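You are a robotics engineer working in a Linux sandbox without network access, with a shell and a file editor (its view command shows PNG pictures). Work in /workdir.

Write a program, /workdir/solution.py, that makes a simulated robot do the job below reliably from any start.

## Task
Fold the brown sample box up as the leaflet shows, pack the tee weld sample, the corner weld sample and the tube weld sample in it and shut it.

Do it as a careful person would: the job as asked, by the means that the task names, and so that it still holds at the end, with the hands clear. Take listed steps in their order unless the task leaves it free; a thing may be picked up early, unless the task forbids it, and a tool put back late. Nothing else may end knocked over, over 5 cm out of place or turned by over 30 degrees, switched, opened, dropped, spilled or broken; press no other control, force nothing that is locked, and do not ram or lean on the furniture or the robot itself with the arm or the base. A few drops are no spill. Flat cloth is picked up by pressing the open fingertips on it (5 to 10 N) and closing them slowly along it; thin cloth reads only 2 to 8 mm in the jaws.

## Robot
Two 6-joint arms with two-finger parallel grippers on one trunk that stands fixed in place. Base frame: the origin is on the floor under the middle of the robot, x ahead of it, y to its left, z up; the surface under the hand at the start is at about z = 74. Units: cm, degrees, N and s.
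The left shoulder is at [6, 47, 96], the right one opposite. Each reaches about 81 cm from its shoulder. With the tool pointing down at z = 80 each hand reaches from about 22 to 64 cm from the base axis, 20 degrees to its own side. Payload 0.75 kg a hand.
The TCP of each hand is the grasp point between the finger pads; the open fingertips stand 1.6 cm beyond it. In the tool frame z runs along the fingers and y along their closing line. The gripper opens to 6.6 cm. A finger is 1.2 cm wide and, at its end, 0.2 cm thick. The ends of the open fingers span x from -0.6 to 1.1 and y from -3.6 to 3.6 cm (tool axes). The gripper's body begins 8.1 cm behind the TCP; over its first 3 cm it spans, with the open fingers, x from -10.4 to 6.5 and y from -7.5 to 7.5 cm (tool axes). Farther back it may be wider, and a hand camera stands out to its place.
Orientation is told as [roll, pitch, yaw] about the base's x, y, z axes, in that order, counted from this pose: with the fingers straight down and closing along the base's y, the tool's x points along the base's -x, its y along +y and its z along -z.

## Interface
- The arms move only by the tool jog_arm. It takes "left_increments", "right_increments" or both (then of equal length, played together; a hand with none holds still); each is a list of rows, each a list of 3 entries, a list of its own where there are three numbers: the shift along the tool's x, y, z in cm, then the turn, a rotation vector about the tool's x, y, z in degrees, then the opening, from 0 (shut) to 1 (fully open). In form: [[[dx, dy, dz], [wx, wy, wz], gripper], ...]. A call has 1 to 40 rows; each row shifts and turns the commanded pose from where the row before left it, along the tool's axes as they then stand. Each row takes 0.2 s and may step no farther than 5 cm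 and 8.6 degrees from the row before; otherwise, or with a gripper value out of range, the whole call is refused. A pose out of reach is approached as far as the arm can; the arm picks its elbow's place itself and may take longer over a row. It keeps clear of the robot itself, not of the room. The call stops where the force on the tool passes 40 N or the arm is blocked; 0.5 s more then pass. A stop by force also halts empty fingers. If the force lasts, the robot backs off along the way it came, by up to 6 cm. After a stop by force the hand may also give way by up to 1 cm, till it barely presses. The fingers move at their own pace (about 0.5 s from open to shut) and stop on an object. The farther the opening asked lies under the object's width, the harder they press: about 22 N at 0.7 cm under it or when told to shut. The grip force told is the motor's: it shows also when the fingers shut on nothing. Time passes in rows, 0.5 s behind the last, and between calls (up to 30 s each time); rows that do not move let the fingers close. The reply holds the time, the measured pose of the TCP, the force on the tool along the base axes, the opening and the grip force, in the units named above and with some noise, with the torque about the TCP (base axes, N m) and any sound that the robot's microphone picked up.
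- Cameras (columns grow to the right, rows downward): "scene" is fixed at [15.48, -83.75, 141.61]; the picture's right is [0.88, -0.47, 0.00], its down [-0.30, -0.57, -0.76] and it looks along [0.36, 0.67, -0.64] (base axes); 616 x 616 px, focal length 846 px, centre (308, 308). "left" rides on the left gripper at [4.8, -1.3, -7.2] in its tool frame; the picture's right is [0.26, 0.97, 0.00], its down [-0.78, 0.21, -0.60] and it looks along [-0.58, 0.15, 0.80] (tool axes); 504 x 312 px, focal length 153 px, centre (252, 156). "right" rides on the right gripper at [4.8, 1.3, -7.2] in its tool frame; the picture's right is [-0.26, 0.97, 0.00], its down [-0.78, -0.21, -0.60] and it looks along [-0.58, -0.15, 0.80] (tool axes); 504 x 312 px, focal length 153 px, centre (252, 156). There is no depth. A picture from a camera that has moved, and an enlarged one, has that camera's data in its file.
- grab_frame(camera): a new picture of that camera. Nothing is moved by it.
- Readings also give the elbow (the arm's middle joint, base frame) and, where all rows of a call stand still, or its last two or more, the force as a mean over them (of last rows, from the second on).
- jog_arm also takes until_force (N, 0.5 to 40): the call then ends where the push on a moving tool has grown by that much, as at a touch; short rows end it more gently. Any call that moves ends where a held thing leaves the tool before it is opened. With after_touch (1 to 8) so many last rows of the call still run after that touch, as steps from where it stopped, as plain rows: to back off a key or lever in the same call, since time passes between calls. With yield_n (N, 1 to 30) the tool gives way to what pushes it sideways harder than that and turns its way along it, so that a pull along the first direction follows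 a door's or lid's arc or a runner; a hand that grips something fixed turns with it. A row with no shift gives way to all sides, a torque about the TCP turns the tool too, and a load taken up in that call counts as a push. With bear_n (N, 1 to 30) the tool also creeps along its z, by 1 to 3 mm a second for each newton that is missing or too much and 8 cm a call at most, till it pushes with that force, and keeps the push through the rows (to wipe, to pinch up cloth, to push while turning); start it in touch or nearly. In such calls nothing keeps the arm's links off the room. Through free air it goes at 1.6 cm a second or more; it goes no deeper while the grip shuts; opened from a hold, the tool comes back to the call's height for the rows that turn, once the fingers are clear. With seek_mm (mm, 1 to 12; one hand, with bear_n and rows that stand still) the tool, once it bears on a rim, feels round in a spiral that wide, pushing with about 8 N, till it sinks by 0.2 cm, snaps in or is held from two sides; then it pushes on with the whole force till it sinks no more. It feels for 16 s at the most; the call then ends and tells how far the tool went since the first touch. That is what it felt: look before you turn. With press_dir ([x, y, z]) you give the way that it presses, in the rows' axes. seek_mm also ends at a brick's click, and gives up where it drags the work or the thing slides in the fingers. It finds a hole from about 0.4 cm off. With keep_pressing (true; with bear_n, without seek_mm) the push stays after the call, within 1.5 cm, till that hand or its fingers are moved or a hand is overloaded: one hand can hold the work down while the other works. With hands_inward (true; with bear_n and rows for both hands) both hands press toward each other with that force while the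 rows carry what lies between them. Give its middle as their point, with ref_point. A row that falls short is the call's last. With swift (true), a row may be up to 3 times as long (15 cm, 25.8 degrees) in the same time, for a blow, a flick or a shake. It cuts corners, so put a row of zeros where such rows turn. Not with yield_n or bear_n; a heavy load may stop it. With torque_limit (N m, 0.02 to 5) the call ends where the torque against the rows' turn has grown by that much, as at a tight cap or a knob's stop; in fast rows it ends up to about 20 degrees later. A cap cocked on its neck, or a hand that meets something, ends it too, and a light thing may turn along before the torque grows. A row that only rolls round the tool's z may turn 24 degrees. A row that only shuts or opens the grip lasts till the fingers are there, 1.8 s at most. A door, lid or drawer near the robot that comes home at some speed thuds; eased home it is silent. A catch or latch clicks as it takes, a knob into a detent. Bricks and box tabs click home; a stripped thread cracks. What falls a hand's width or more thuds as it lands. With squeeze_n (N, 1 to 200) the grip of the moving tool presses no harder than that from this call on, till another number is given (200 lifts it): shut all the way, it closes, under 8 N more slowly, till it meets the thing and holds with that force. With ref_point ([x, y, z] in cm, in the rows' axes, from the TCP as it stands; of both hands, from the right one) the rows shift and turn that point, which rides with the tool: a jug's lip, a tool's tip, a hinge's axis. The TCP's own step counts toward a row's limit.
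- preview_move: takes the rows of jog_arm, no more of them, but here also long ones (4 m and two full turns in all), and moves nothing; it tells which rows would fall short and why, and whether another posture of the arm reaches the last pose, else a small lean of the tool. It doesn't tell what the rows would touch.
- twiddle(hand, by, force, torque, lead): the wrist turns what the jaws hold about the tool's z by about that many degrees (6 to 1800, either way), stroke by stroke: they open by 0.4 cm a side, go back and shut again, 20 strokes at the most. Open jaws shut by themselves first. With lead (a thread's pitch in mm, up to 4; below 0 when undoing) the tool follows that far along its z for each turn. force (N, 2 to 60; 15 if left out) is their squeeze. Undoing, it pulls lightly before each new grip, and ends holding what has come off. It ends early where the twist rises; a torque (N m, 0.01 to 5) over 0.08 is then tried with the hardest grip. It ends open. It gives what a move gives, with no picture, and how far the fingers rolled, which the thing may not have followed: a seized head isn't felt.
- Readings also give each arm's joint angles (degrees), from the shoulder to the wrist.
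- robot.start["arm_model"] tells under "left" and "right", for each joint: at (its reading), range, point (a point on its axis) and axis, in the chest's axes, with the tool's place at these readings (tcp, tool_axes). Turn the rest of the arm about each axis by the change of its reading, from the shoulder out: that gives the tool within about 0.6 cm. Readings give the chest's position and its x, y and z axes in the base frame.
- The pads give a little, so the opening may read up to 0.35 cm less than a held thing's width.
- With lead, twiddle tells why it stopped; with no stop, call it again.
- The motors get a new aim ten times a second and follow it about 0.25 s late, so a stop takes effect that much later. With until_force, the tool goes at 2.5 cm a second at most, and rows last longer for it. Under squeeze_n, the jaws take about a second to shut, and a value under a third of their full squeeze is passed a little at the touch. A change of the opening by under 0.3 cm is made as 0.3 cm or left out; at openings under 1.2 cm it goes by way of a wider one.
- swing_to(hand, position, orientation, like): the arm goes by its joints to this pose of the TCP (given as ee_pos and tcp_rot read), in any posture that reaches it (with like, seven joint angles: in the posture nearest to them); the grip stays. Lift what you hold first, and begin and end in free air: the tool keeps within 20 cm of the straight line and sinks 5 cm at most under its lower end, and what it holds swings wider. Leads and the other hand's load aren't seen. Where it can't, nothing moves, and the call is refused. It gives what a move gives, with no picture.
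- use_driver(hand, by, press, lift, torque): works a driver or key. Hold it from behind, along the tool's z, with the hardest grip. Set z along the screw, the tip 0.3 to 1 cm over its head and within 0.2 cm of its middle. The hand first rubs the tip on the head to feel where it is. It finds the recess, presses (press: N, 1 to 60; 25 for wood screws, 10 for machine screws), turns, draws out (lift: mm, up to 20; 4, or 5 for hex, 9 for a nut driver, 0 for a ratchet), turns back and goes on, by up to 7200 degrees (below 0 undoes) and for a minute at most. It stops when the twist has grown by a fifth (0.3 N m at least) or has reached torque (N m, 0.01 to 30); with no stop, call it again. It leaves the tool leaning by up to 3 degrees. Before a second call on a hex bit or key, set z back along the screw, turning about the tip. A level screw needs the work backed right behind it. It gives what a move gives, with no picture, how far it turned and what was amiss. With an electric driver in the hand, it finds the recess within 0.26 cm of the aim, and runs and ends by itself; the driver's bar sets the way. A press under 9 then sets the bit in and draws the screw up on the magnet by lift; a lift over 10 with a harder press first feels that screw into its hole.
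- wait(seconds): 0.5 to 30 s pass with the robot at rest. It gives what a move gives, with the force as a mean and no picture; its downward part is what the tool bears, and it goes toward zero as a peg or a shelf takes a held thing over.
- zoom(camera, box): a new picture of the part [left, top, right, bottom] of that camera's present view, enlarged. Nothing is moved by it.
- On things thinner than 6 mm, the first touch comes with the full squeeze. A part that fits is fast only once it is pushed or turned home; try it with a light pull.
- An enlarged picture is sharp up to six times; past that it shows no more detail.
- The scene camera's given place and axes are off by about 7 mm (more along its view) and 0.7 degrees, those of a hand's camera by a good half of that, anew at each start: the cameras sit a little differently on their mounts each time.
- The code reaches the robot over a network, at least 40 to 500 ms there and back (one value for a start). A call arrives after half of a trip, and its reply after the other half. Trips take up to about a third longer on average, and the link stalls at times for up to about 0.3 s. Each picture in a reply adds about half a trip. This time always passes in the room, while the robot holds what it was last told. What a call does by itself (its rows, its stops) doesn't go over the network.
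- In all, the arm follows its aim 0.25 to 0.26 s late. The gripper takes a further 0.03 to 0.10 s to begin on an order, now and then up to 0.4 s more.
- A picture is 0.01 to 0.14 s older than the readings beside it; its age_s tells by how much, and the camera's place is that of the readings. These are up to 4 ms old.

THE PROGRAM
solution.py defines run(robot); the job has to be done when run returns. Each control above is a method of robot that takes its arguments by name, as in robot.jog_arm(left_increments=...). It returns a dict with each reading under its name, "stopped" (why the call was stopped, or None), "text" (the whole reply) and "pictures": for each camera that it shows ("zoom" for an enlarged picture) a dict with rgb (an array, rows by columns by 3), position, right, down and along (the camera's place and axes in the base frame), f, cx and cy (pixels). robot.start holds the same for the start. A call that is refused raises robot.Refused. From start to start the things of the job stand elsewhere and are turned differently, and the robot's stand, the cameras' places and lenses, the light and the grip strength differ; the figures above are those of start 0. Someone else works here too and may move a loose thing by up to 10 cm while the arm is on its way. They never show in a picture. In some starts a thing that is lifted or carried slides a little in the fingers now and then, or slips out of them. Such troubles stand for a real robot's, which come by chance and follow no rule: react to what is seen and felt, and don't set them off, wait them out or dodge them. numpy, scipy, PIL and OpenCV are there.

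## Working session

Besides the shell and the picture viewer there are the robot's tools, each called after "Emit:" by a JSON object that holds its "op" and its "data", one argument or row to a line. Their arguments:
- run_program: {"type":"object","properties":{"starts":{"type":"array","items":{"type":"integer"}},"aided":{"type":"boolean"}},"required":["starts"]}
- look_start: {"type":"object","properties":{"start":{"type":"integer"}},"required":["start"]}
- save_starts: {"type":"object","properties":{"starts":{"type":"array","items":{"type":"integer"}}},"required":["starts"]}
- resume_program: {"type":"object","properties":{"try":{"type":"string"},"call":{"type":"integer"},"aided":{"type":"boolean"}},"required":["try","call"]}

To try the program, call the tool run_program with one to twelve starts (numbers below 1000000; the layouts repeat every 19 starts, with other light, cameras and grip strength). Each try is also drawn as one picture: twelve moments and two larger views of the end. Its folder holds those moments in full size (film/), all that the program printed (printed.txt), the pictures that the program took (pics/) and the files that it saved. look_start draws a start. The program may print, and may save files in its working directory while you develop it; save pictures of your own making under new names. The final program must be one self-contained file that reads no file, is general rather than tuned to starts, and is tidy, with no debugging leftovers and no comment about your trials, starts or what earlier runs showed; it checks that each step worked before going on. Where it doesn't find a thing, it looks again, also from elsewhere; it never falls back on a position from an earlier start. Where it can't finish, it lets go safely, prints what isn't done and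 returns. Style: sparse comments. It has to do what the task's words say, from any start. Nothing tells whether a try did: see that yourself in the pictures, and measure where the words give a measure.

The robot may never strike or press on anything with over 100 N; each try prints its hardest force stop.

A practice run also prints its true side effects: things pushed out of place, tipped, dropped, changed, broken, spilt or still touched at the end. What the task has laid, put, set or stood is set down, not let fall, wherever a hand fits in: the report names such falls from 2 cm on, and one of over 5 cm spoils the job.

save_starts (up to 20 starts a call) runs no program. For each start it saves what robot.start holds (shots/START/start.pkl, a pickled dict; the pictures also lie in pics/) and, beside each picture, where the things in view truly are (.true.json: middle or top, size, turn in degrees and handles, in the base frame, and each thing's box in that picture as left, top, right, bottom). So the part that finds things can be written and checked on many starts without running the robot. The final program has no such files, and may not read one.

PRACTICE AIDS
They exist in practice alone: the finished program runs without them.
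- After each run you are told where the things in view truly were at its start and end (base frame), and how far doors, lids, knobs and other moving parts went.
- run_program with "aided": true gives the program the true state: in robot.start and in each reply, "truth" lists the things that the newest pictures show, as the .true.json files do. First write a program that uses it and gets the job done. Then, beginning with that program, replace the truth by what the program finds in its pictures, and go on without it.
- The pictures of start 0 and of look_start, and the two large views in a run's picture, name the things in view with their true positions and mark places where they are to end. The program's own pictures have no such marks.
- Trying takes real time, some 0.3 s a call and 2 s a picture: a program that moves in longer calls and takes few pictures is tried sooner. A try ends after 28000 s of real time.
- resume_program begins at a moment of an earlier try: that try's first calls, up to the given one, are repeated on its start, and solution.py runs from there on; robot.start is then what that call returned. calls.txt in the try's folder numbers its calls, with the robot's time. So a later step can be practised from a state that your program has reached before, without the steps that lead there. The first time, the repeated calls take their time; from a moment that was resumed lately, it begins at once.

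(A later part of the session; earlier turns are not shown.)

```bash
cd /workdir; cat src/e_job.py dev/dbg.py dev/mk.sh dev/f1.py
```

```text
# ---------------------------------------------------------------- moving about and looking

OTHER = {'left': 'right', 'right': 'left'}


def tool(facing, lean=0., towards=0.):
    """Fingers down with the hand's camera on the side `facing`, the hand then leant over `towards`; both are bearings."""
    return turn(vec(-sin(towards), cos(towards), 0) * lean) @ rz(facing + 180) @ DOWN


def apart(a, b):
    """The least gap between two sets of balls, over any leading axes."""
    far = (a[..., :3]**2).sum(-1)[..., None] + (b[..., :3]**2).sum(-1)[..., None, :] - 2 * a[..., :3] @ b[..., :3].swapaxes(-1, -2)
    return (np.sqrt(np.maximum(far, 0)) - a[..., 3:] - b[..., None, :, 3]).min((-1, -2))


def in_step(free):
    """The quickest way through a table of which steps of two routes may be held at once, or None."""
    ways = {(0, 0): [(0, 0)]}
    for i, j in np.argwhere(free):
        before = [ways[k] for k in ((i - 1, j - 1), (i - 1, j), (i, j - 1)) if k in ways]
        if before:
            ways[i, j] = min(before, key=len) + [(i, j)]
    return ways.get((free.shape[0] - 1, free.shape[1] - 1))


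class Bench:
    def __init__(self, robot):
        self.robot, self.rig = robot, Rig(robot)
        self.box = self.anchor = self.holding = None
        self.leaflet = np.zeros((0, 4))

    def room(self, bodies):
        """Clearance of an arm from the table, the robot's stand and the leaflet."""
        x, _, z, radius = np.moveaxis(bodies[..., 6:, :], -1, 0)
        stand = (np.hypot(np.maximum(x - 17.5, 0), np.maximum(z - 83.5, 0)) - radius).min((-1, -2))
        gap = np.minimum(stand, (z - radius)[..., 0, :].min(-1) - TABLE)
        return np.minimum(gap, apart(bodies[..., 0, :, :], self.leaflet)) if len(self.leaflet) else gap

    def card_balls(self, angles=()):
        if self.box is None:
            return np.array([(40, 0, TABLE, 0.)])
        points = np.concatenate([PANELS[name].spots @ R.T + t for name, (R, t) in self.box.bent(dict(angles)).frames().items()])
        return np.c_[points, np.full(len(points), 0.3)]

    def route(self, arm, p, R, rise, back):
        """Joint angles along a way that goes up and out to the arm's own side, across by the joints, and back down."""
        def leg(p, R, near):
            top = vec(*p[:2], max(p[2], TABLE + rise))
            return [arm.ik(point, R, near) for point in [p] + [top] * int(top[2] > p[2]) + [top + vec(0, arm.side * back, 0)] * (back > 0)]

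        end = arm.solve(p, R)
        if end is None:
            raise Trouble('the %s hand cannot reach %s' % (arm.name, np.round(p)))
        knots = leg(*arm.goal, arm.q + arm.offset) + leg(p, R, end)[::-1]
        if any(q is None for q in knots):
            return None
        route = knots[:1]
        for a, b in zip(knots, knots[1:]):
            poses = [arm.fk(a + (b - a) * t) for t in np.linspace(0, 1, 5)]
            n = max(max(np.linalg.norm(P - p_) / 4, np.linalg.norm(turn_of(R_.T @ Q)) / 14) for (p_, R_), (P, Q) in zip(poses, poses[1:]))
            route += [a + (b - a) * t for t in np.linspace(0, 1, int(np.ceil(4 * n)) + 1)[1:]]
        return route

    def routes(self, hand, goal, card):
        """A hand's routes that keep clear of the room and the card, with the arm's balls along them."""
        arm, found = self.rig[hand], []
        if goal is None:
            return [([None], arm.bodies(arm.q + arm.offset, arm.grip, arm.push)[None])]
        for back in (0, 7, 15):
            clear = []
            for rise in (0, 7, 10, 14, 19, 25):
                route = self.route(arm, *goal[:2], rise, back)
                if route is not None and len(clear) < 2:
                    balls = np.array([arm.bodies(q, max(arm.grip, goal[2])) for q in route])
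                    gaps = np.c_[self.room(balls) - 1, apart(balls[:, 0], card) - 1, balls[:, 0, 0, 2] - TABLE - 5]
                    if (gaps > np.minimum(np.minimum(gaps[0], gaps[-1]), 0.5) - 0.4).all():
                        clear.append((route, balls))
            found += clear
        return found

    def travel(self, **goals):
        """Takes hands through free air to (p, R, opening), given in the base frame."""
        card, best = self.card_balls(), None
        pairs = product(*[self.routes(h, goals.get(h), card) for h in HANDS])
        for (left, a), (right, b) in sorted(pairs, key=lambda pair: max(len(route) for route, _ in pair)):
            if best is None or max(len(left), len(right)) < len(best):
                gaps = apart(a[:, None], b).min(-1)
                steps = in_step(gaps > min(2.5, gaps[0, 0] - 0.3, gaps[-1, -1] - 0.3))
                if steps and (best is None or len(steps) < len(best)):
                    best = [{'left': left[i], 'right': right[j]} for i, j in steps]
        if best is None:
            raise Trouble('there is no free way for the hands')
        self.rig.play({h: [(*self.rig[h].fk(step[h]), goals[h][2], np.zeros(3)) for step in best[1:] or best] for h in goals}, free=True, swift=True)

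    def view(self, hand):
        arm = self.rig[hand]
        view = View(self.robot.grab_frame(camera=hand)['pictures'][hand], arm)
        view.eye, view.axes = view.pose(arm.mount, arm.offset)
        return view

    def sight(self, view, box, **options):
        x, cover, matched, missed = place_camera(view, box, **options)
        return cover if matched > 50 and missed < 0.1 * matched else None

    def find_blank(self, views):
        scores = []
        for box in blank_guesses(views):
            score = 0
            for view in views:
                pose = (view.eye, view.axes)
                _, _, matched, missed = place_camera(view, box)
                view.eye, view.axes = pose
                score += matched - 2 * missed
            scores.append((score, box))
        score, box = max(scores, key=lambda s: s[0])
        return box if score > 100 else None

    def outlooks(self, hand, count):
        """Postures from which a hand's camera sees much of the blank, unlike each other and in a short round."""
        arm, rng, found = self.rig[hand], np.random.default_rng(0), []
        rim = self.box.world(np.concatenate([PANELS[name].corners for name in PANELS if name != 'base']))
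        for _ in range(1500):
            R = tool(rng.uniform(-110, 110) + 90 * arm.side, rng.uniform(0, 35), rng.uniform(0, 360))
            p = self.box.world((0, 4, rng.uniform(8, 18))) + rz(90 * arm.side + rng.uniform(-70, 70))[:, 0] * rng.uniform(0, 26)
            q = arm.solve(p, R)
            if arm.ease(q) > 10 and self.room(arm.bodies(q, 1)) > 3:
                d = (rim - p - R @ arm.camera[0]) @ R @ arm.camera[1]
                u, v = (d[:, :2] / np.maximum(d[:, 2:], 0.1)).T
                seen = (np.abs(u) < 1.55) & (v > -0.97) & ((v < -0.3) | (np.abs(u) < 0.3) & (v < 0.5))
                found.append(((seen / np.maximum(np.linalg.norm(d, axis=1), 22)).sum(), q, p, R))
        found = sorted(found, key=lambda f: -f[0])[:max(len(found) // 4, count)]
        if not found:
            raise Trouble('the %s hand cannot look at the blank' % hand)
        chosen = found[:1]
        while len(chosen) < count:
            chosen.append(max(found, key=lambda f: min(np.linalg.norm((f[1] - c[1]) * [2, 2, 2, 1, 1, 0.5]) for c in chosen)))
        chosen.sort(key=lambda f: f[1][5])
        if abs(chosen[0][1][5] - arm.q[5]) > abs(chosen[-1][1][5] - arm.q[5]):
            chosen.reverse()
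        return [(p, R, 1) for _, _, p, R in chosen]

    def aside(self, hand):
        return vec(30, 33 * self.rig[hand].side, TABLE + 20), tool(90 * self.rig[hand].side), 1

    def survey(self):
        """Looks at the flat blank from several sides, which also tells how the arms and cameras truly sit."""
        sightings = []
        for h in HANDS:
            for i, goal in enumerate(self.outlooks(h, 5)):
                self.travel(**{h: goal}, **({} if i else {OTHER[h]: self.aside(OTHER[h])}))
                view = self.view(h)
                cover = self.sight(view, self.box)
                note(h, 'sighted' if cover is not None else 'lost')
                if cover is not None:
                    sightings.append((view, cover, 0))
        self.box, = calibrate(self.rig.arms, sightings, [self.box])
        for arm in self.rig.arms.values():
            arm.goal = arm.pose()

    def go(self, step=1.5, spin=6., free=False, rest=0, gently=False, squeeze=None, **ways):
        """Moves hands through waypoints (p, R, opening, push) given in the box's axes; None keeps a value."""
        B = self.box.axes
        maps = (self.box.world, lambda R: B @ R, float, lambda f: B @ vec(*f))
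        ways = {h: [[None if v is None else f(v) for v, f in zip(point, maps)] for point in (way if isinstance(way, list) else [way])]
                for h, way in ways.items()}
        self.rig.move(ways, step, spin, free, rest, gently=gently, **({'squeeze_n': squeeze} if squeeze else {}))
        self.follow()

    def follow(self):
        """The card goes along with the fingertip that holds it down."""
        if self.anchor:
            hand, before = self.anchor
            now = self.rig[hand].pose()[0]
            self.box = Box(self.box.place + (now - before) * [1, 1, 0], self.box.angles)
            self.anchor = (hand, now)

    def hover(self, **goals):
        self.travel(**{h: (self.box.world(p), self.box.axes @ R, grip) for h, (p, R, grip) in goals.items()})

    def tip(self, hand):
        return self.box.local(self.rig[hand].pose()[0])

    def relook(self, hands, loose=()):
        views = [self.view(h) for h in hands]
        box, matched, missed = place_box(views, self.box, loose)
        note('relook', hands, box.place - self.box.place, matched, missed, {k: round(box.angles[k]) for k in dict(loose)})
        self.box = box


import pickle, base64, zlib
np.set_printoptions(precision=2,suppress=True,linewidth=200)
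_log=open('log.txt','w')
def note(*a):
    _log.write(' '.join(str(round(float(x),2)) if isinstance(x,(float,np.floating)) else str(x) for x in a)+'\n'); _log.flush()
def tparse(r):
    t=r.get('truth',[]); t=t['things'] if isinstance(t,dict) else t
    return {x['name'].replace('brown sample box ','').replace('brown sample box','box'):x for x in t}
SHORT={'left side':'ls','right side':'rs','left front ear':'lfe','right front ear':'rfe','left back ear':'lbe','right back ear':'rbe','front wall':'fw','wall top':'wt','inner wall':'iw','back wall':'bw','lid':'lid','left lid wing':'lw','right lid wing':'rw','lid flap':'fl'}
def angs(T): return ' '.join(f"{s}={T[k]['now']:.0f}" for k,s in SHORT.items() if k in T and abs(T[k]['now'])>.5)+(f" box={T['box']['centre'][:2]}{T['box']['yaw']:.0f}"+(f" TILT {T['box']['tilt']}" if T['box']['tilt'] else '') if 'box' in T else '')
class Spy:
    def __init__(s,robot,n=0): s._r=robot; s.n=n; s.start=robot.start; s.Refused=robot.Refused; s.clock=0
    def __getattr__(s,k):
        f=getattr(s._r,k)
        def g(**kw):
            r=f(**kw); s.n+=1; s.clock=r.get('clock',s.clock)
            for l in r['text'].split('\n'):
                if any(w in l.lower() for w in ('click','thud','sound','heard','crack')): note('  SOUND',l[:150])
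            if k=='jog_arm':
                for l in r['text'].split('\n'):
                    if any(w in l for w in ('short','clear','reach','block','itself')): note('  TEXT',l[:300])
            return r
        return g
_scene={}
def snap(j,p=(0,0,2),half=16,tag=''):
    v=_scene['v']; P=j.box.world(p); u,w=v.project(P); s=half*v.f/((P-v.eye)@v.axes[:,2])
    s=min(s,307); u=np.clip(u,s,616-s); w=np.clip(w,s,616-s)
    T=tparse(j.robot.zoom(camera='scene',box=[int(u-s),int(w-s),int(u+s),int(w+s)])); note('SNAP',j.robot.n,f't={j.robot.clock}',tag,angs(T),'err',(j.box.place-[*T['box']['centre'][:2],T['box']['yaw']]).round(1) if 'box' in T else ''); return T
def where(j,*hs):
    note('  ',*[f"{h[0]} {j.tip(h)} want {j.box.local(j.rig[h].goal[0])} F {j.box.axes.T@j.rig[h].force} g {j.rig[h].gap}" for h in hs or HANDS])
def _plain(o):
    if isinstance(o,dict): return {k:_plain(v) for k,v in o.items()}
    if isinstance(o,list): return [_plain(v) for v in o]
    if isinstance(o,tuple): return tuple(_plain(v) for v in o)
    if type(o).__name__ in ('Box','Arm','Sample','Hold'): return ('@',type(o).__name__,_plain(o.__dict__))
    return o
def _rich(o):
    if isinstance(o,dict): return {k:_rich(v) for k,v in o.items()}
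    if isinstance(o,list): return [_rich(v) for v in o]
    if isinstance(o,tuple) and len(o)==3 and isinstance(o[0],str) and o[0]=='@':
        x=globals()[o[1]].__new__(globals()[o[1]]); x.__dict__.update(_rich(o[2])); return x
    if isinstance(o,tuple): return tuple(_rich(v) for v in o)
    return o
def save(j,name):
    d={k:v for k,v in j.__dict__.items() if k not in('robot','rig','sightings')}
    pickle.dump(dict(job=_plain(d),arms=_plain(j.rig.arms),n=j.robot.n,scene=_scene['pic']),open(f'ck_{name}.pkl','wb')); note('CHECKPOINT',name,'call',j.robot.n,'t',j.robot.clock)
def begin(robot,cls):
    if STATE is None:
        j=cls(Spy(robot)); _scene['pic']={**robot.start['pictures']['scene'],'rgb':np.zeros((4,4,3),np.uint8)}
    else:
        d=pickle.loads(zlib.decompress(base64.b64decode(STATE))); j=cls.__new__(cls); j.__dict__.update(_rich(d['job'])); j.robot=Spy(robot,d['n'])
        j.rig=Rig.__new__(Rig); j.rig.robot=j.robot; j.rig.arms=_rich(d['arms']); j.rig.heard=''; j.rig.take(robot.start); _scene['pic']=d['scene']
    for k in ('anchor','holding'): j.__dict__.setdefault(k,None)
    for a in j.rig.arms.values():
        for k,v in dict(finger=0,drift=np.zeros(6)).items(): a.__dict__.setdefault(k,v)
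    _scene['v']=View(_scene['pic'])
    return j
JOB=Packer
def guard(f):
    def run(robot):
        j=begin(robot,JOB)
        try: f(j)
        except Trouble as e:
            note('TROUBLE',e); snap(j); where(j)
        except Exception:
            import traceback; note(traceback.format_exc()[-700:])
    return run
#!/bin/sh
# mk.sh FILE [checkpoint.pkl]
cd /workdir; cat src/*.py dev/dbg.py "$1" > solution.py
python3 - "$2" >> solution.py <<'EOP'
import sys,base64,zlib,pickle
if sys.argv[1]:
    b=open(sys.argv[1],'rb').read(); print('STATE=%r'%base64.b64encode(zlib.compress(b)).decode()); print('resume at call',pickle.loads(b)['n'],file=sys.stderr)
else: print('STATE=None')
EOP
python3 -m py_compile solution.py
def run(robot):
    j=begin(robot,Folder); S=robot.start
    V=[View(S['pictures']['scene'])]+[View(S['pictures'][h],j.rig[h]) for h in HANDS]
    j.box=j.find_blank(V); note(j.box.place)
    for v in V: j.sight(v,j.box)
    j.leaflet=find_leaflet(V)
    j.survey(); note(j.box.place); snap(j); save(j,'survey')
    j.side(1); save(j,'side1'); j.side(-1); save(j,'sides')
    j.ear(-1,1); j.ear(-1,-1); j.ear(1,1); j.ear(1,-1); snap(j); save(j,'ears')
```

```bash
cd /workdir; cat src/f_fold.py
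```

```text
# ---------------------------------------------------------------- folding

NO_PUSH = (0, 0, 0)


def bearing(deg):
    return vec(cos(deg), sin(deg), 0)


def ear(s, t):
    return 'front ear' if t < 0 else 'back ear', s


def lowest(R):
    """How far a corner of the shut fingertips hangs below their middle."""
    return 0.5 * abs(R[2, 0]) + 0.2 * abs(R[2, 1])


def resistance(length, angle, radius):
    """The force, at this radius, that bends a fresh crease of this length to the angle."""
    return 0.0165 * length * min(angle, 9 + 0.4 * angle) / radius


class Plane:
    """The upright plane across a crease: u runs outward from the crease, z up."""

    def __init__(self, origin, outward, flip, tilt):
        self.origin, self.outward, self.out, self.flip, self.tilt = vec(*origin, 0), outward, bearing(outward), flip, tilt
        self.floor = 0.11 + 0.5 * abs(sin(tilt))

    def vector(self, u, z):
        return self.out * u + UP * z

    def finger(self, u, z, lean, gap, push=(0, 0), outer=True):
        """The waypoint that puts the outer (or inner) fingertip at (u, z), the jaws closing in this plane."""
        R = tool(self.outward + 90 * self.flip, lean, self.outward) @ ry(self.tilt * self.flip)
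        p = self.origin + self.vector(u, z) + self.vector(-cos(lean), sin(lean)) * gap / 2 * (1 if outer else -1)
        return p, R, gap / SPAN, self.vector(*push)

    def outer(self, box, arm):
        """Where the outer fingertip is, as (u, z)."""
        p, R = arm.pose()
        tips = box.local([p + R[:, 1] * arm.gap / 2, p - R[:, 1] * arm.gap / 2]) - self.origin
        return vec(*max((tip @ self.out, tip[2]) for tip in tips))

    def on_arc(self, radius, angle, lean, gap, inward, onward, shift=0., above=0.):
        c, s = cos(angle), sin(angle)
        return self.finger(shift + radius * c + above * s, self.floor + radius * s - above * c, lean, gap,
                           (-inward * c - onward * s, -inward * s + onward * c))


class Hold:
    """The waypoints by which a hand comes to hold the card: its shut fingertips press on it, or its jaws take a wall."""

    def __init__(self, p, R, force=18., wall=False):
        grip, none, self.wall = 0.45 * wall, np.zeros(3), wall
        self.way = [(p + UP * (5 + wall), R, grip, none), (p + UP, R, grip, none), (p, R, grip, none), (p, R, 0., -force * UP)]

    def like(self, other):
        return all(np.allclose(a, b) for a, b in zip(self.way[-1], other.way[-1]))


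class Folder(Bench):
    def postures(self, hand, way):
        """Balls of an arm along a way in the box's axes, and the margin that the arm has there."""
        arm, balls, margin, q = self.rig[hand], [], 9, None
        for p, R, grip, *rest in way:
            before, q = q, arm.solve(self.box.world(p), self.box.axes @ R)
            if arm.ease(q) < 0 or before is not None and np.abs(q - before).max() > 120:
                return None, -9
            balls.append(arm.bodies(q, grip, self.box.axes @ rest[0] if rest else None))
            margin = min(margin, arm.ease(q) / 4, self.room(balls[-1]))
        return np.concatenate(balls, 1), margin

    def tip_holds(self, spots, away):
        """Ways for the shut fingers to press the card on the table, with how much each is liked."""
        for spot, lean, towards, facing in product(spots, (12, 26, 40), range(-90, 91, 30), range(0, 360, 45)):
            R = tool(away + towards + facing, lean, away + towards)
            p = vec(*spot, 2 * HALF_CARD + lowest(R))
            yield Hold(p, R), 0.3 * cos(facing) - 0.005 * lean

    def wall_holds(self):
        """Ways for the jaws to take the front wall or a side of the tray."""
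        for flip in (0, 180):
            for x, lean in ((0, 0), (5, 0), (5, 20), (5, 40), (0, 30)):
                for s in (1, -1):
                    yield Hold(vec(s * x, -5.3, 1.7), tool(flip, s * lean, 0), 0, True), 0
            for s, (y, lean) in product((1, -1), ((-2.5, 0), (-2, 20), (-0.5, 40))):
                yield Hold(vec(s * SIDE_X, y, 1.7), tool(90 + flip, lean, -90), 0, True), 0

    def share(self, ways, holds, folded=()):
        """Chooses the working hand, the best of its ways, and how the other hand is to hold the card down."""
        best, holds, card = (0,), list(holds), np.r_[self.card_balls(), self.card_balls(folded)]
        card, high = (np.r_[card[card[:, 2] > TABLE + z], [(0, 0, 0, 0)]] for z in (1, 6))
        for hand in HANDS:
            tried = [(i, *self.postures(hand, way)) for i, (way, _) in enumerate(ways)]
            tried = sorted((t for t in tried if t[2] > 0), key=lambda t: ways[t[0]][1] - min(t[2], 3))[:12]
            for hold, bonus in holds if tried else ():
                balls, room = self.postures(OTHER[hand], hold.way[2:])
                if room > 0:
                    room = min(room, apart(balls[0][balls[0, :, 2] > TABLE + 6.5 * hold.wall], card) + 1.5,
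                               apart(balls[0], high) + 0.7)
                if self.holding and self.holding[0] != hand and self.holding[1].like(hold):
                    hold, bonus = self.holding[1], 1.
                for key, swept, margin in tried if room > 0 else ():
                    least = min(margin, room, apart(swept, balls).min(), 3)
                    if least > 0:
                        best = max(best, (least + bonus - ways[key][1] + 0.1 * min(margin, 6) + 9, hand, key, hold, least), key=lambda b: b[0])
        if len(best) == 1:
            raise Trouble('the hands cannot both get at the box')
        p, R = best[3].way[2][:2]
        note('share', best[1], best[2], 'margin', best[4], 'hold', p, -R[:, 2], R[:, 0])
        self.margin = best[4]
        return best[1:4]

    def let_go(self):
        if self.holding:
            hand, hold = self.holding
            shift = self.tip(hand) - hold.way[-1][0]
            self.anchor = None
            self.go(**{hand: [(p + shift * [1, 1, 0], *rest) for p, *rest in hold.way[-2::-1]]})
            self.holding = None

    def set_up(self, hand, start, hold, loose=()):
        """Brings the worker to its start and the other hand down on the card, after a fresh look."""
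        other = OTHER[hand]
        if self.holding and self.holding[1] is hold:
            try:
                self.hover(**{hand: start})
                return self.relook([hand], loose)
            except Trouble:
                pass
        self.let_go()
        self.hover(**{hand: start, other: hold.way[0][:3]})
        self.relook(HANDS, loose)
        self.go(**{other: hold.way[1]}, free=True)
        self.anchor = (other, self.rig[other].pose()[0])
        self.go(**{other: hold.way[2:]}, step=0.5, rest=3 * hold.wall)
        self.holding = (other, hold)

    def pick_edge(self, hand, plane, reach, angle, force=5.):
        """Lifts a flat panel by friction on its cut edge, so that it stays off the table when let go. Gives the table's height."""
        arm, start = self.rig[hand], reach + 0.4
        self.go(**{hand: plane.finger(start, 1.3, 8, SPAN)}, free=True)
        for depth in (0.5, 0.9):
            self.go(**{hand: plane.finger(start, plane.floor - depth, 8, SPAN)}, step=0.5)
            table = plane.outer(self.box, arm)[1]
            if table > plane.floor - depth + 0.25:
                break
        self.go(**{hand: plane.finger(start - 0.6, table - 0.65, 8, SPAN - 1.2, (-force, 0))}, rest=2)
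        note('table', table, depth, 'edge', plane.outer(self.box, arm))
        self.go(**{hand: plane.finger(start - 0.65, table + 0.6, 8, SPAN - 1.2, (-force, 0))}, step=0.11, gently=True)
        note('off', plane.outer(self.box, arm))
        way = []
        for a in np.linspace(20, angle, 3):
            stroke, carry = 0.6 + min(reach * (1 - cos(a)) + a / 150, 1.2), max(reach * (1 - cos(a)) + a / 150 - 1.2, 0)
            way.append(plane.finger(start - stroke - carry, table + reach * sin(a), 8, SPAN - 2 * stroke, (-force * cos(a), 0)))
        self.go(**{hand: way}, step=0.6)
        note('lifted', plane.outer(self.box, arm), reach * sin(angle), angs(tparse(self.robot.grab_frame(camera=hand))))
        self.go(**{hand: [plane.finger(reach * cos(0.7 * angle) + 0.3, reach * sin(0.8 * angle), 8, SPAN), plane.finger(reach + 0.6, 1.5, 8, SPAN)]}, step=0.8)
        return table

    def side_way(self, plane):
        reach = SIDE_END - SIDE_X
        way = [plane.finger(reach + 0.5, plane.floor, 8, SPAN)]
        for a, below, force in ((7, 0.5, 2), (14, 0.7, 3), (22, 0.85, 3), (32, 1, 3), (45, 1.2, 2.8), (60, 1.2, 2.2), (75, 1.1, 2)):
            way.append(plane.finger(reach * cos(a) + 0.15 * sin(a) - 0.14 * below, plane.floor + reach * sin(a) - below, 8, SPAN, (-force, 0)))
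        return way + [plane.on_arc(2.9, a, 8, SPAN, 0, force, 0, -0.15) for a, force in ((90, 2), (105, 2), (120, 2), (135, 2.5), (150, 4))]

    def side(self, s, peak=150):
        """Folds a side well past upright and holds it there a while, so that it springs back to upright."""
        name, reach = ('side', s), SIDE_END - SIDE_X
        planes = [Plane((s * SIDE_X, 0), 90 - 90 * s, flip, tilt) for flip in (1, -1) for tilt in (0, 10, -10, 20, -20)]
        hand, i, hold = self.share([(self.side_way(p), abs(p.tilt) / 25) for p in planes], self.tip_holds([(-3 * s, 0), (-6 * s, 0)], 90 + 90 * s))
        plane = planes[i]
        self.set_up(hand, plane.finger(reach + 0.5, 5, 8, SPAN)[:3], hold)
        table = self.pick_edge(hand, plane, reach, 42)
        way = self.side_way(plane)
        self.go(**{hand: way[0]}, step=0.6)
        self.go(**{hand: way[1:]}, step=0.5)
        for force in (6, 8, 10, 12, 14, 14, 14):
            u, z = plane.outer(self.box, self.rig[hand])
            angle = np.degrees(np.arctan2(z - table - HALF_CARD, u))
            note('  angle', angle, angs(tparse(self.robot.grab_frame(camera=hand))))
            if angle > 155 and force == 6:
                raise Trouble('the side did not come up')
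            if angle > peak - 2:
                break
            self.go(**{hand: plane.on_arc(2.9, peak, 8, SPAN, 0, force, 0, -0.15)}, rest=3)
        self.go(**{hand: plane.on_arc(2.9, peak, 8, SPAN, 0, 3, 0, -0.15)})
        self.rig.take(self.robot.wait(seconds=15))
        snap(self, (s * 9, 0, 2), 8, 'peak'); where(self)
        self.go(**{hand: [plane.on_arc(3, a, 8, SPAN, 0, 0, 0, -0.15) for a in (130, 110, 90)] + [plane.finger(2, z, 8, SPAN) for z in (3.5, 7)]})
        self.box = self.box.bent({name: 88, ('front ear', s): -20, ('back ear', s): -20})
        self.relook(HANDS, {name: 10, ('front ear', s): 15, ('back ear', s): 15})
        snap(self, (s * 9, 0, 2), 8, 'rest')

    def ear_way(self, s, t, flip, tilt):
        """The jaws take the corner between side and ear, turn with it and squeeze it flat."""
        way, radius = [], 2.7
        for a in (self.box.angles[ear(s, t)] - 30, -20, 0, 25, 50, 75, 100, 120, 140, 158, 172):
            along, face = vec(-s * sin(a), t * cos(a), 0), vec(s * cos(a), t * sin(a), 0)
            lead = np.interp(a, (0, 90, 172), (0.6, 0.5, 0.15))
            on_ear = radius * along + lead * face
            on_side = vec(s * np.interp(a, (0, 60, 120, 172), (1.8, 1.3, 0.5, 0.15)), -t * radius, 0)
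            across = on_ear - on_side
            towards = np.degrees(np.arctan2(-across[0] * s * t, across[1] * s * t))
            R = tool(towards + 90 - 90 * flip, tilt, towards)
            push = -face * resistance(3.4, max(a, 0), radius) * (a < 110)
            way.append((vec(s * SIDE_X, t * EAR_Y, 2.1) + (on_ear + on_side) / 2, R, min(1, np.linalg.norm(across) / SPAN), push))
        return way

    def ear(self, s, t):
        kinds = list(product((1, -1), (15, 8, 0)))
        ways = [(self.ear_way(s, t, *k), (15 - k[1]) / 20) for k in kinds]
        hand, i, hold = self.share(ways, self.tip_holds([(-6 * s, 0), (-6 * s, -9), (-6 * s, 12)], 90 + 90 * s))
        way = ways[i][0]
        note(kinds[i])
        self.set_up(hand, (way[0][0] + UP * 4, *way[0][1:3]), hold)
        self.go(**{hand: way[0]}, free=True)
        self.go(**{hand: way[1:7]}, step=0.6)
        snap(self, (s * 9, t * 5, 2), 7, 'arc'); where(self, hand)
        self.go(**{hand: way[7:]}, step=0.6, rest=2)
        snap(self, (s * 9, t * 5, 2), 7, 'flat'); where(self, hand)
        back = [(p, R, grip, NO_PUSH) for p, R, grip, _ in way[-3:-8:-1]]
        self.go(**{hand: back + [(back[-1][0] + UP * 4,)]}, step=1.2)
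        self.box = self.box.bent({ear(s, t): 88})
        self.relook(HANDS, {ear(s, t): 12, ('side', s): 8})
        snap(self, (s * 9, t * 5, 2), 7, 'rest')

    def right_sides(self):
        """Pushes both sides upright once more, as the other folds let them sag."""
        best = (0,)
        for s in (1, -1):
            options = {}
            for hand, t in zip(HANDS, (s, -s)):
                options[hand] = []
                for facing, lean, towards in product(range(0, 360, 45), (15, 30), (-45, 0, 45)):
                    R = tool(facing, lean, 90 - 90 * t + towards)
                    way = [(vec(t * (SIDE_X + u), 0, z), R, 0, (-t * force, 0, 0)) for u, z, force in ((3, 6, 0), (3, 3, 0), (0, 3, 1), (2.5, 3, 0), (2.5, 7, 0))]
                    balls, margin = self.postures(hand, way[1:3])
                    if margin > 0:
                        turned = np.abs(self.rig[hand].solve(self.box.world(way[0][0]), self.box.axes @ R) - self.rig[hand].q).max()
                        options[hand].append((min(margin, 3) - turned / 200 - abs(sin(facing)) * -0.3 - (lean == 15) * 0.3, way, balls))
            for left, right in product(*[sorted(options[h], key=lambda o: -o[0])[:8] for h in HANDS]):
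                best = max(best, (9 + left[0] + right[0] + min(apart(left[2], right[2]).min() - 4, 0) * 5, left[1], right[1]), key=lambda b: b[0])
        if len(best) == 1:
            raise Trouble('the hands cannot get at both sides')
        ways = dict(zip(HANDS, best[1:]))
        self.let_go()
        self.hover(**{h: way[0][:3] for h, way in ways.items()})
        self.go(**{h: way[1] for h, way in ways.items()}, free=True)
        self.go(**{h: way[2] for h, way in ways.items()}, step=0.6)
        snap(self, (0, 0, 2), 14, 'up'); where(self)
        self.go(**{h: way[3:] for h, way in ways.items()})
        self.box = self.box.bent({('side', s): 87 for s in (1, -1)})
        self.relook(HANDS, {('side', s): 8 for s in (1, -1)})

    def raise_way(self, plane):
        reach, length = INNER_END - WALL_Y, 2 * SIDE_X
        way = [plane.finger(reach + 0.5, plane.floor, 8, SPAN)]
        for a, below, force in ((5, 0.7, 1.5), (12, 1, 2), (22, 1.2, 2), (32, 1.4, 2), (45, 1.6, 2), (60, 1.8, 1.8), (75, 2, 1.8), (90, 2.2, 2)):
            way.append(plane.finger(reach * cos(a) + 0.15 * sin(a) - 0.14 * below, plane.floor + reach * sin(a) - below, 8, SPAN, (-force, 0)))
        return way + [plane.finger(-1, 5.9, 8, SPAN, (-2.5, 0))]

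    def raise_front(self):
        planes = [Plane((x, -WALL_Y), -90, flip, tilt) for x in (-2, 2) for flip in (1, -1) for tilt in (0, 10, -10, 20, -20)]
        hand, i, hold = self.share([(self.raise_way(p), abs(p.tilt) / 25) for p in planes], self.tip_holds([(-2, 4), (2, 4), (-5, 3), (5, 3)], 90))
        plane, reach = planes[i], INNER_END - WALL_Y
        self.set_up(hand, plane.finger(reach + 0.5, 5, 8, SPAN)[:3], hold)
        self.pick_edge(hand, plane, reach, 48, 4)
        way = self.raise_way(plane)
        self.go(**{hand: way[0]}, step=0.8)
        snap(self, (0, -8, 2), 11, 'low'); where(self)
        self.go(**{hand: way[1:6]}, step=0.6)
        snap(self, (0, -8, 2), 11, 'lift'); where(self)
        self.go(**{hand: way[6:]}, step=0.6)
        snap(self, (0, -8, 2), 11, 'peak'); where(self)
        self.go(**{hand: [plane.finger(3, 6, 8, SPAN), plane.finger(8, 6, 8, SPAN), plane.finger(8, 10, 8, SPAN)]})
        self.box = self.box.bent({'front': 42, 'top': 10, 'inner': 10})
        self.relook(HANDS, {'front': 15, 'top': 8, 'inner': 8})
        snap(self, (0, -8, 2), 11, 'rest')

    def roll_way(self, plane):
        """One finger leads the inner wall over; the other stands behind the front wall and keeps it just short of upright."""
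        f, t, i = (self.box.angles[k] for k in ('front', 'top', 'inner'))
        way = []
        for front, top, inner, at, lean, slack, push in (
                (f - 10, t, i, 2.7, 32, 1.5, (0, 0)), (70, max(t, 8), max(i, 4), 2.7, 32, 1.5, (-0.7, 0)),
                (90, max(t, 25), max(i, 10), 2.8, 30, 1.5, (-1.5, -0.5)), (91, max(t, 45), max(i, 10), 2.9, 30, 1.2, (-1.2, -1)),
                (89, 60, max(i, 10), 2.7, 28, 1.5, (-0.5, -2.5)), (85, 74, max(i, 10), 2.5, 25, 1.2, (0.5, -3.5)),
                (85, 88, max(i, 14), 2.3, 18, 1, (0.5, -4)), (86, 90, max(i, 30), 2.5, 10, 0.8, (0.5, -4)),
                (87, 90, 48, 2.9, 2, 0.7, (0.5, -4)), (88, 90, 55, 3.4, -4, 0.5, (0.5, -3))):
            a = front + top + inner
            u, z = (HEIGHT * bearing(front) + 0.68 * bearing(front + top) + at * bearing(a) + HALF_CARD * bearing(a - 90))[:2]
            gap = (HALF_CARD - u * sin(front) + z * cos(front)) / sin(front + lean) + slack + (4.2 - z) * max(cos(front + lean), 0)
            way.append(plane.finger(u, z + HALF_CARD, lean, np.clip(gap, 0, SPAN), push, outer=False))
        return way + [plane.finger(-2.85, 0.5 + plane.floor, -4, 3.6, (0, -3), outer=False), plane.finger(-0.85, 0.7 + plane.floor, -4, 0.9, (-1.5, 0), outer=False)]

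    def roll_front(self):
        planes = [Plane((x, -WALL_Y), -90, flip, tilt) for x in (-2, 2) for flip in (1, -1) for tilt in (0, 10, -10, 20, -20)]
        hand, i, hold = self.share([(self.roll_way(p), abs(p.tilt) / 25) for p in planes], self.tip_holds([(-2, 4), (2, 4), (-5, 3), (5, 3)], 90))
        way = self.roll_way(planes[i])
        self.set_up(hand, (way[0][0] + vec(0, -1.5, 5), *way[0][1:3]), hold)
        self.go(**{hand: [(way[0][0] + vec(0, -1.5, 0),), way[0]]}, free=True)
        for a, b in ((1, 6), (6, 10), (10, 11)):
            self.go(**{hand: way[a:b]}, step=0.5, spin=4)
            snap(self, (0, -6, 3), 11, b); where(self, hand)
        for _ in range(2):
            high = self.tip(hand)[2] - way[-2][0][2]
            if high > 0.25:
                self.go(**{hand: (self.box.local(self.rig[hand].goal[0]) - UP * min(high, 0.6),)}, step=0.3)
                snap(self, (0, -6, 3), 11, 'down'); where(self, hand)
        self.go(**{hand: [way[-1], (None, None, 0)]}, step=0.15, rest=1)
        snap(self, (0, -6, 3), 11, 'closed'); where(self)
        self.rig.heard = ''
        for force in (20, 28, 30, 30):
            self.go(**{hand: (None, None, None, (0, 0, -force))}, rest=5)
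            snap(self, (0, -6, 3), 11, force); where(self, hand)
            if 'click' in self.rig.heard:
                break
        p = self.tip(hand)
        self.go(**{hand: [(p, None, None, NO_PUSH), (None, None, 0.5), (p + UP * 5,), (None, None, 0)]})
        self.box = self.box.bent({k: 90 for k in ('front', 'top', 'inner', ('side', 1), ('side', -1), ('front ear', 1), ('front ear', -1))})
        self.relook(HANDS, {'front': 15})
        snap(self, (0, -6, 3), 11, 'rest'); save(self, 'clicked')
        self.go(**{hand: (vec(p[0], -5.45, HEIGHT + 0.5),)}, step=0.5)
        for force in (10, 20, 30):
            self.go(**{hand: (None, None, None, (0, 0, -force))}, rest=3)
            snap(self, (0, -6, 3), 11, force); where(self, hand)
        self.go(**{hand: [(None, None, None, NO_PUSH), (vec(p[0], -5.45, 8),)]})
        snap(self, (0, -6, 3), 11, 'seated')

    def slide(self, target, spots, press=6, rub=2.5):
        """Drags the blank to a place with fingertips pressed on it at spots {hand: (x, y)}."""
        start = self.box
        change = np.r_[target[:2] - start.place[:2], wrap(target[2] - start.place[2])]
        boxes = [Box(start.place + change * t) for t in np.linspace(0, 1, 9)]
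        ways = {}
        for h, spot in spots.items():
            arm = self.rig[h]
            R = tool(0, 20, 90 * arm.side + 20 * arm.side)
            points = [box.world((*spot, 2 * HALF_CARD + lowest(R))) for box in boxes]
            ways[h] = [(p, R, 0, rub * unit(b - a) - press * UP) for p, a, b in zip(points, points[:1] + points, points[1:2] + points[1:])]
        self.travel(**{h: (way[0][0] + UP * 5, *way[0][1:3]) for h, way in ways.items()})
        self.rig.move({h: [(way[0][0] + UP,)] for h, way in ways.items()}, free=True)
        self.rig.move({h: [way[0][:3], (None, None, None, -press * UP)] for h, way in ways.items()}, step=0.5)
        snap(self, tag='down'); where(self)
        self.rig.move(ways, step=0.8)
        snap(self, tag='slid'); where(self)
        for _ in range(3):
            misses = {h: (way[-1][0] - self.rig[h].pose()[0]) * [1, 1, 0] for h, way in ways.items()}
            note(misses)
            if max(map(np.linalg.norm, misses.values())) < 0.5:
                break
            self.rig.move({h: [(self.rig[h].goal[0] + miss,)] for h, miss in misses.items()}, step=0.8)
        self.rig.move({h: [(self.rig[h].pose()[0], None, None, -press * UP), (self.rig[h].pose()[0] + UP, None, None, np.zeros(3)),
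                           (self.rig[h].pose()[0] + UP * 6,)] for h in ways})
        self.box = Box(target, start.angles)
        self.relook(HANDS)
        snap(self, tag='up'); note(self.box.place)
```

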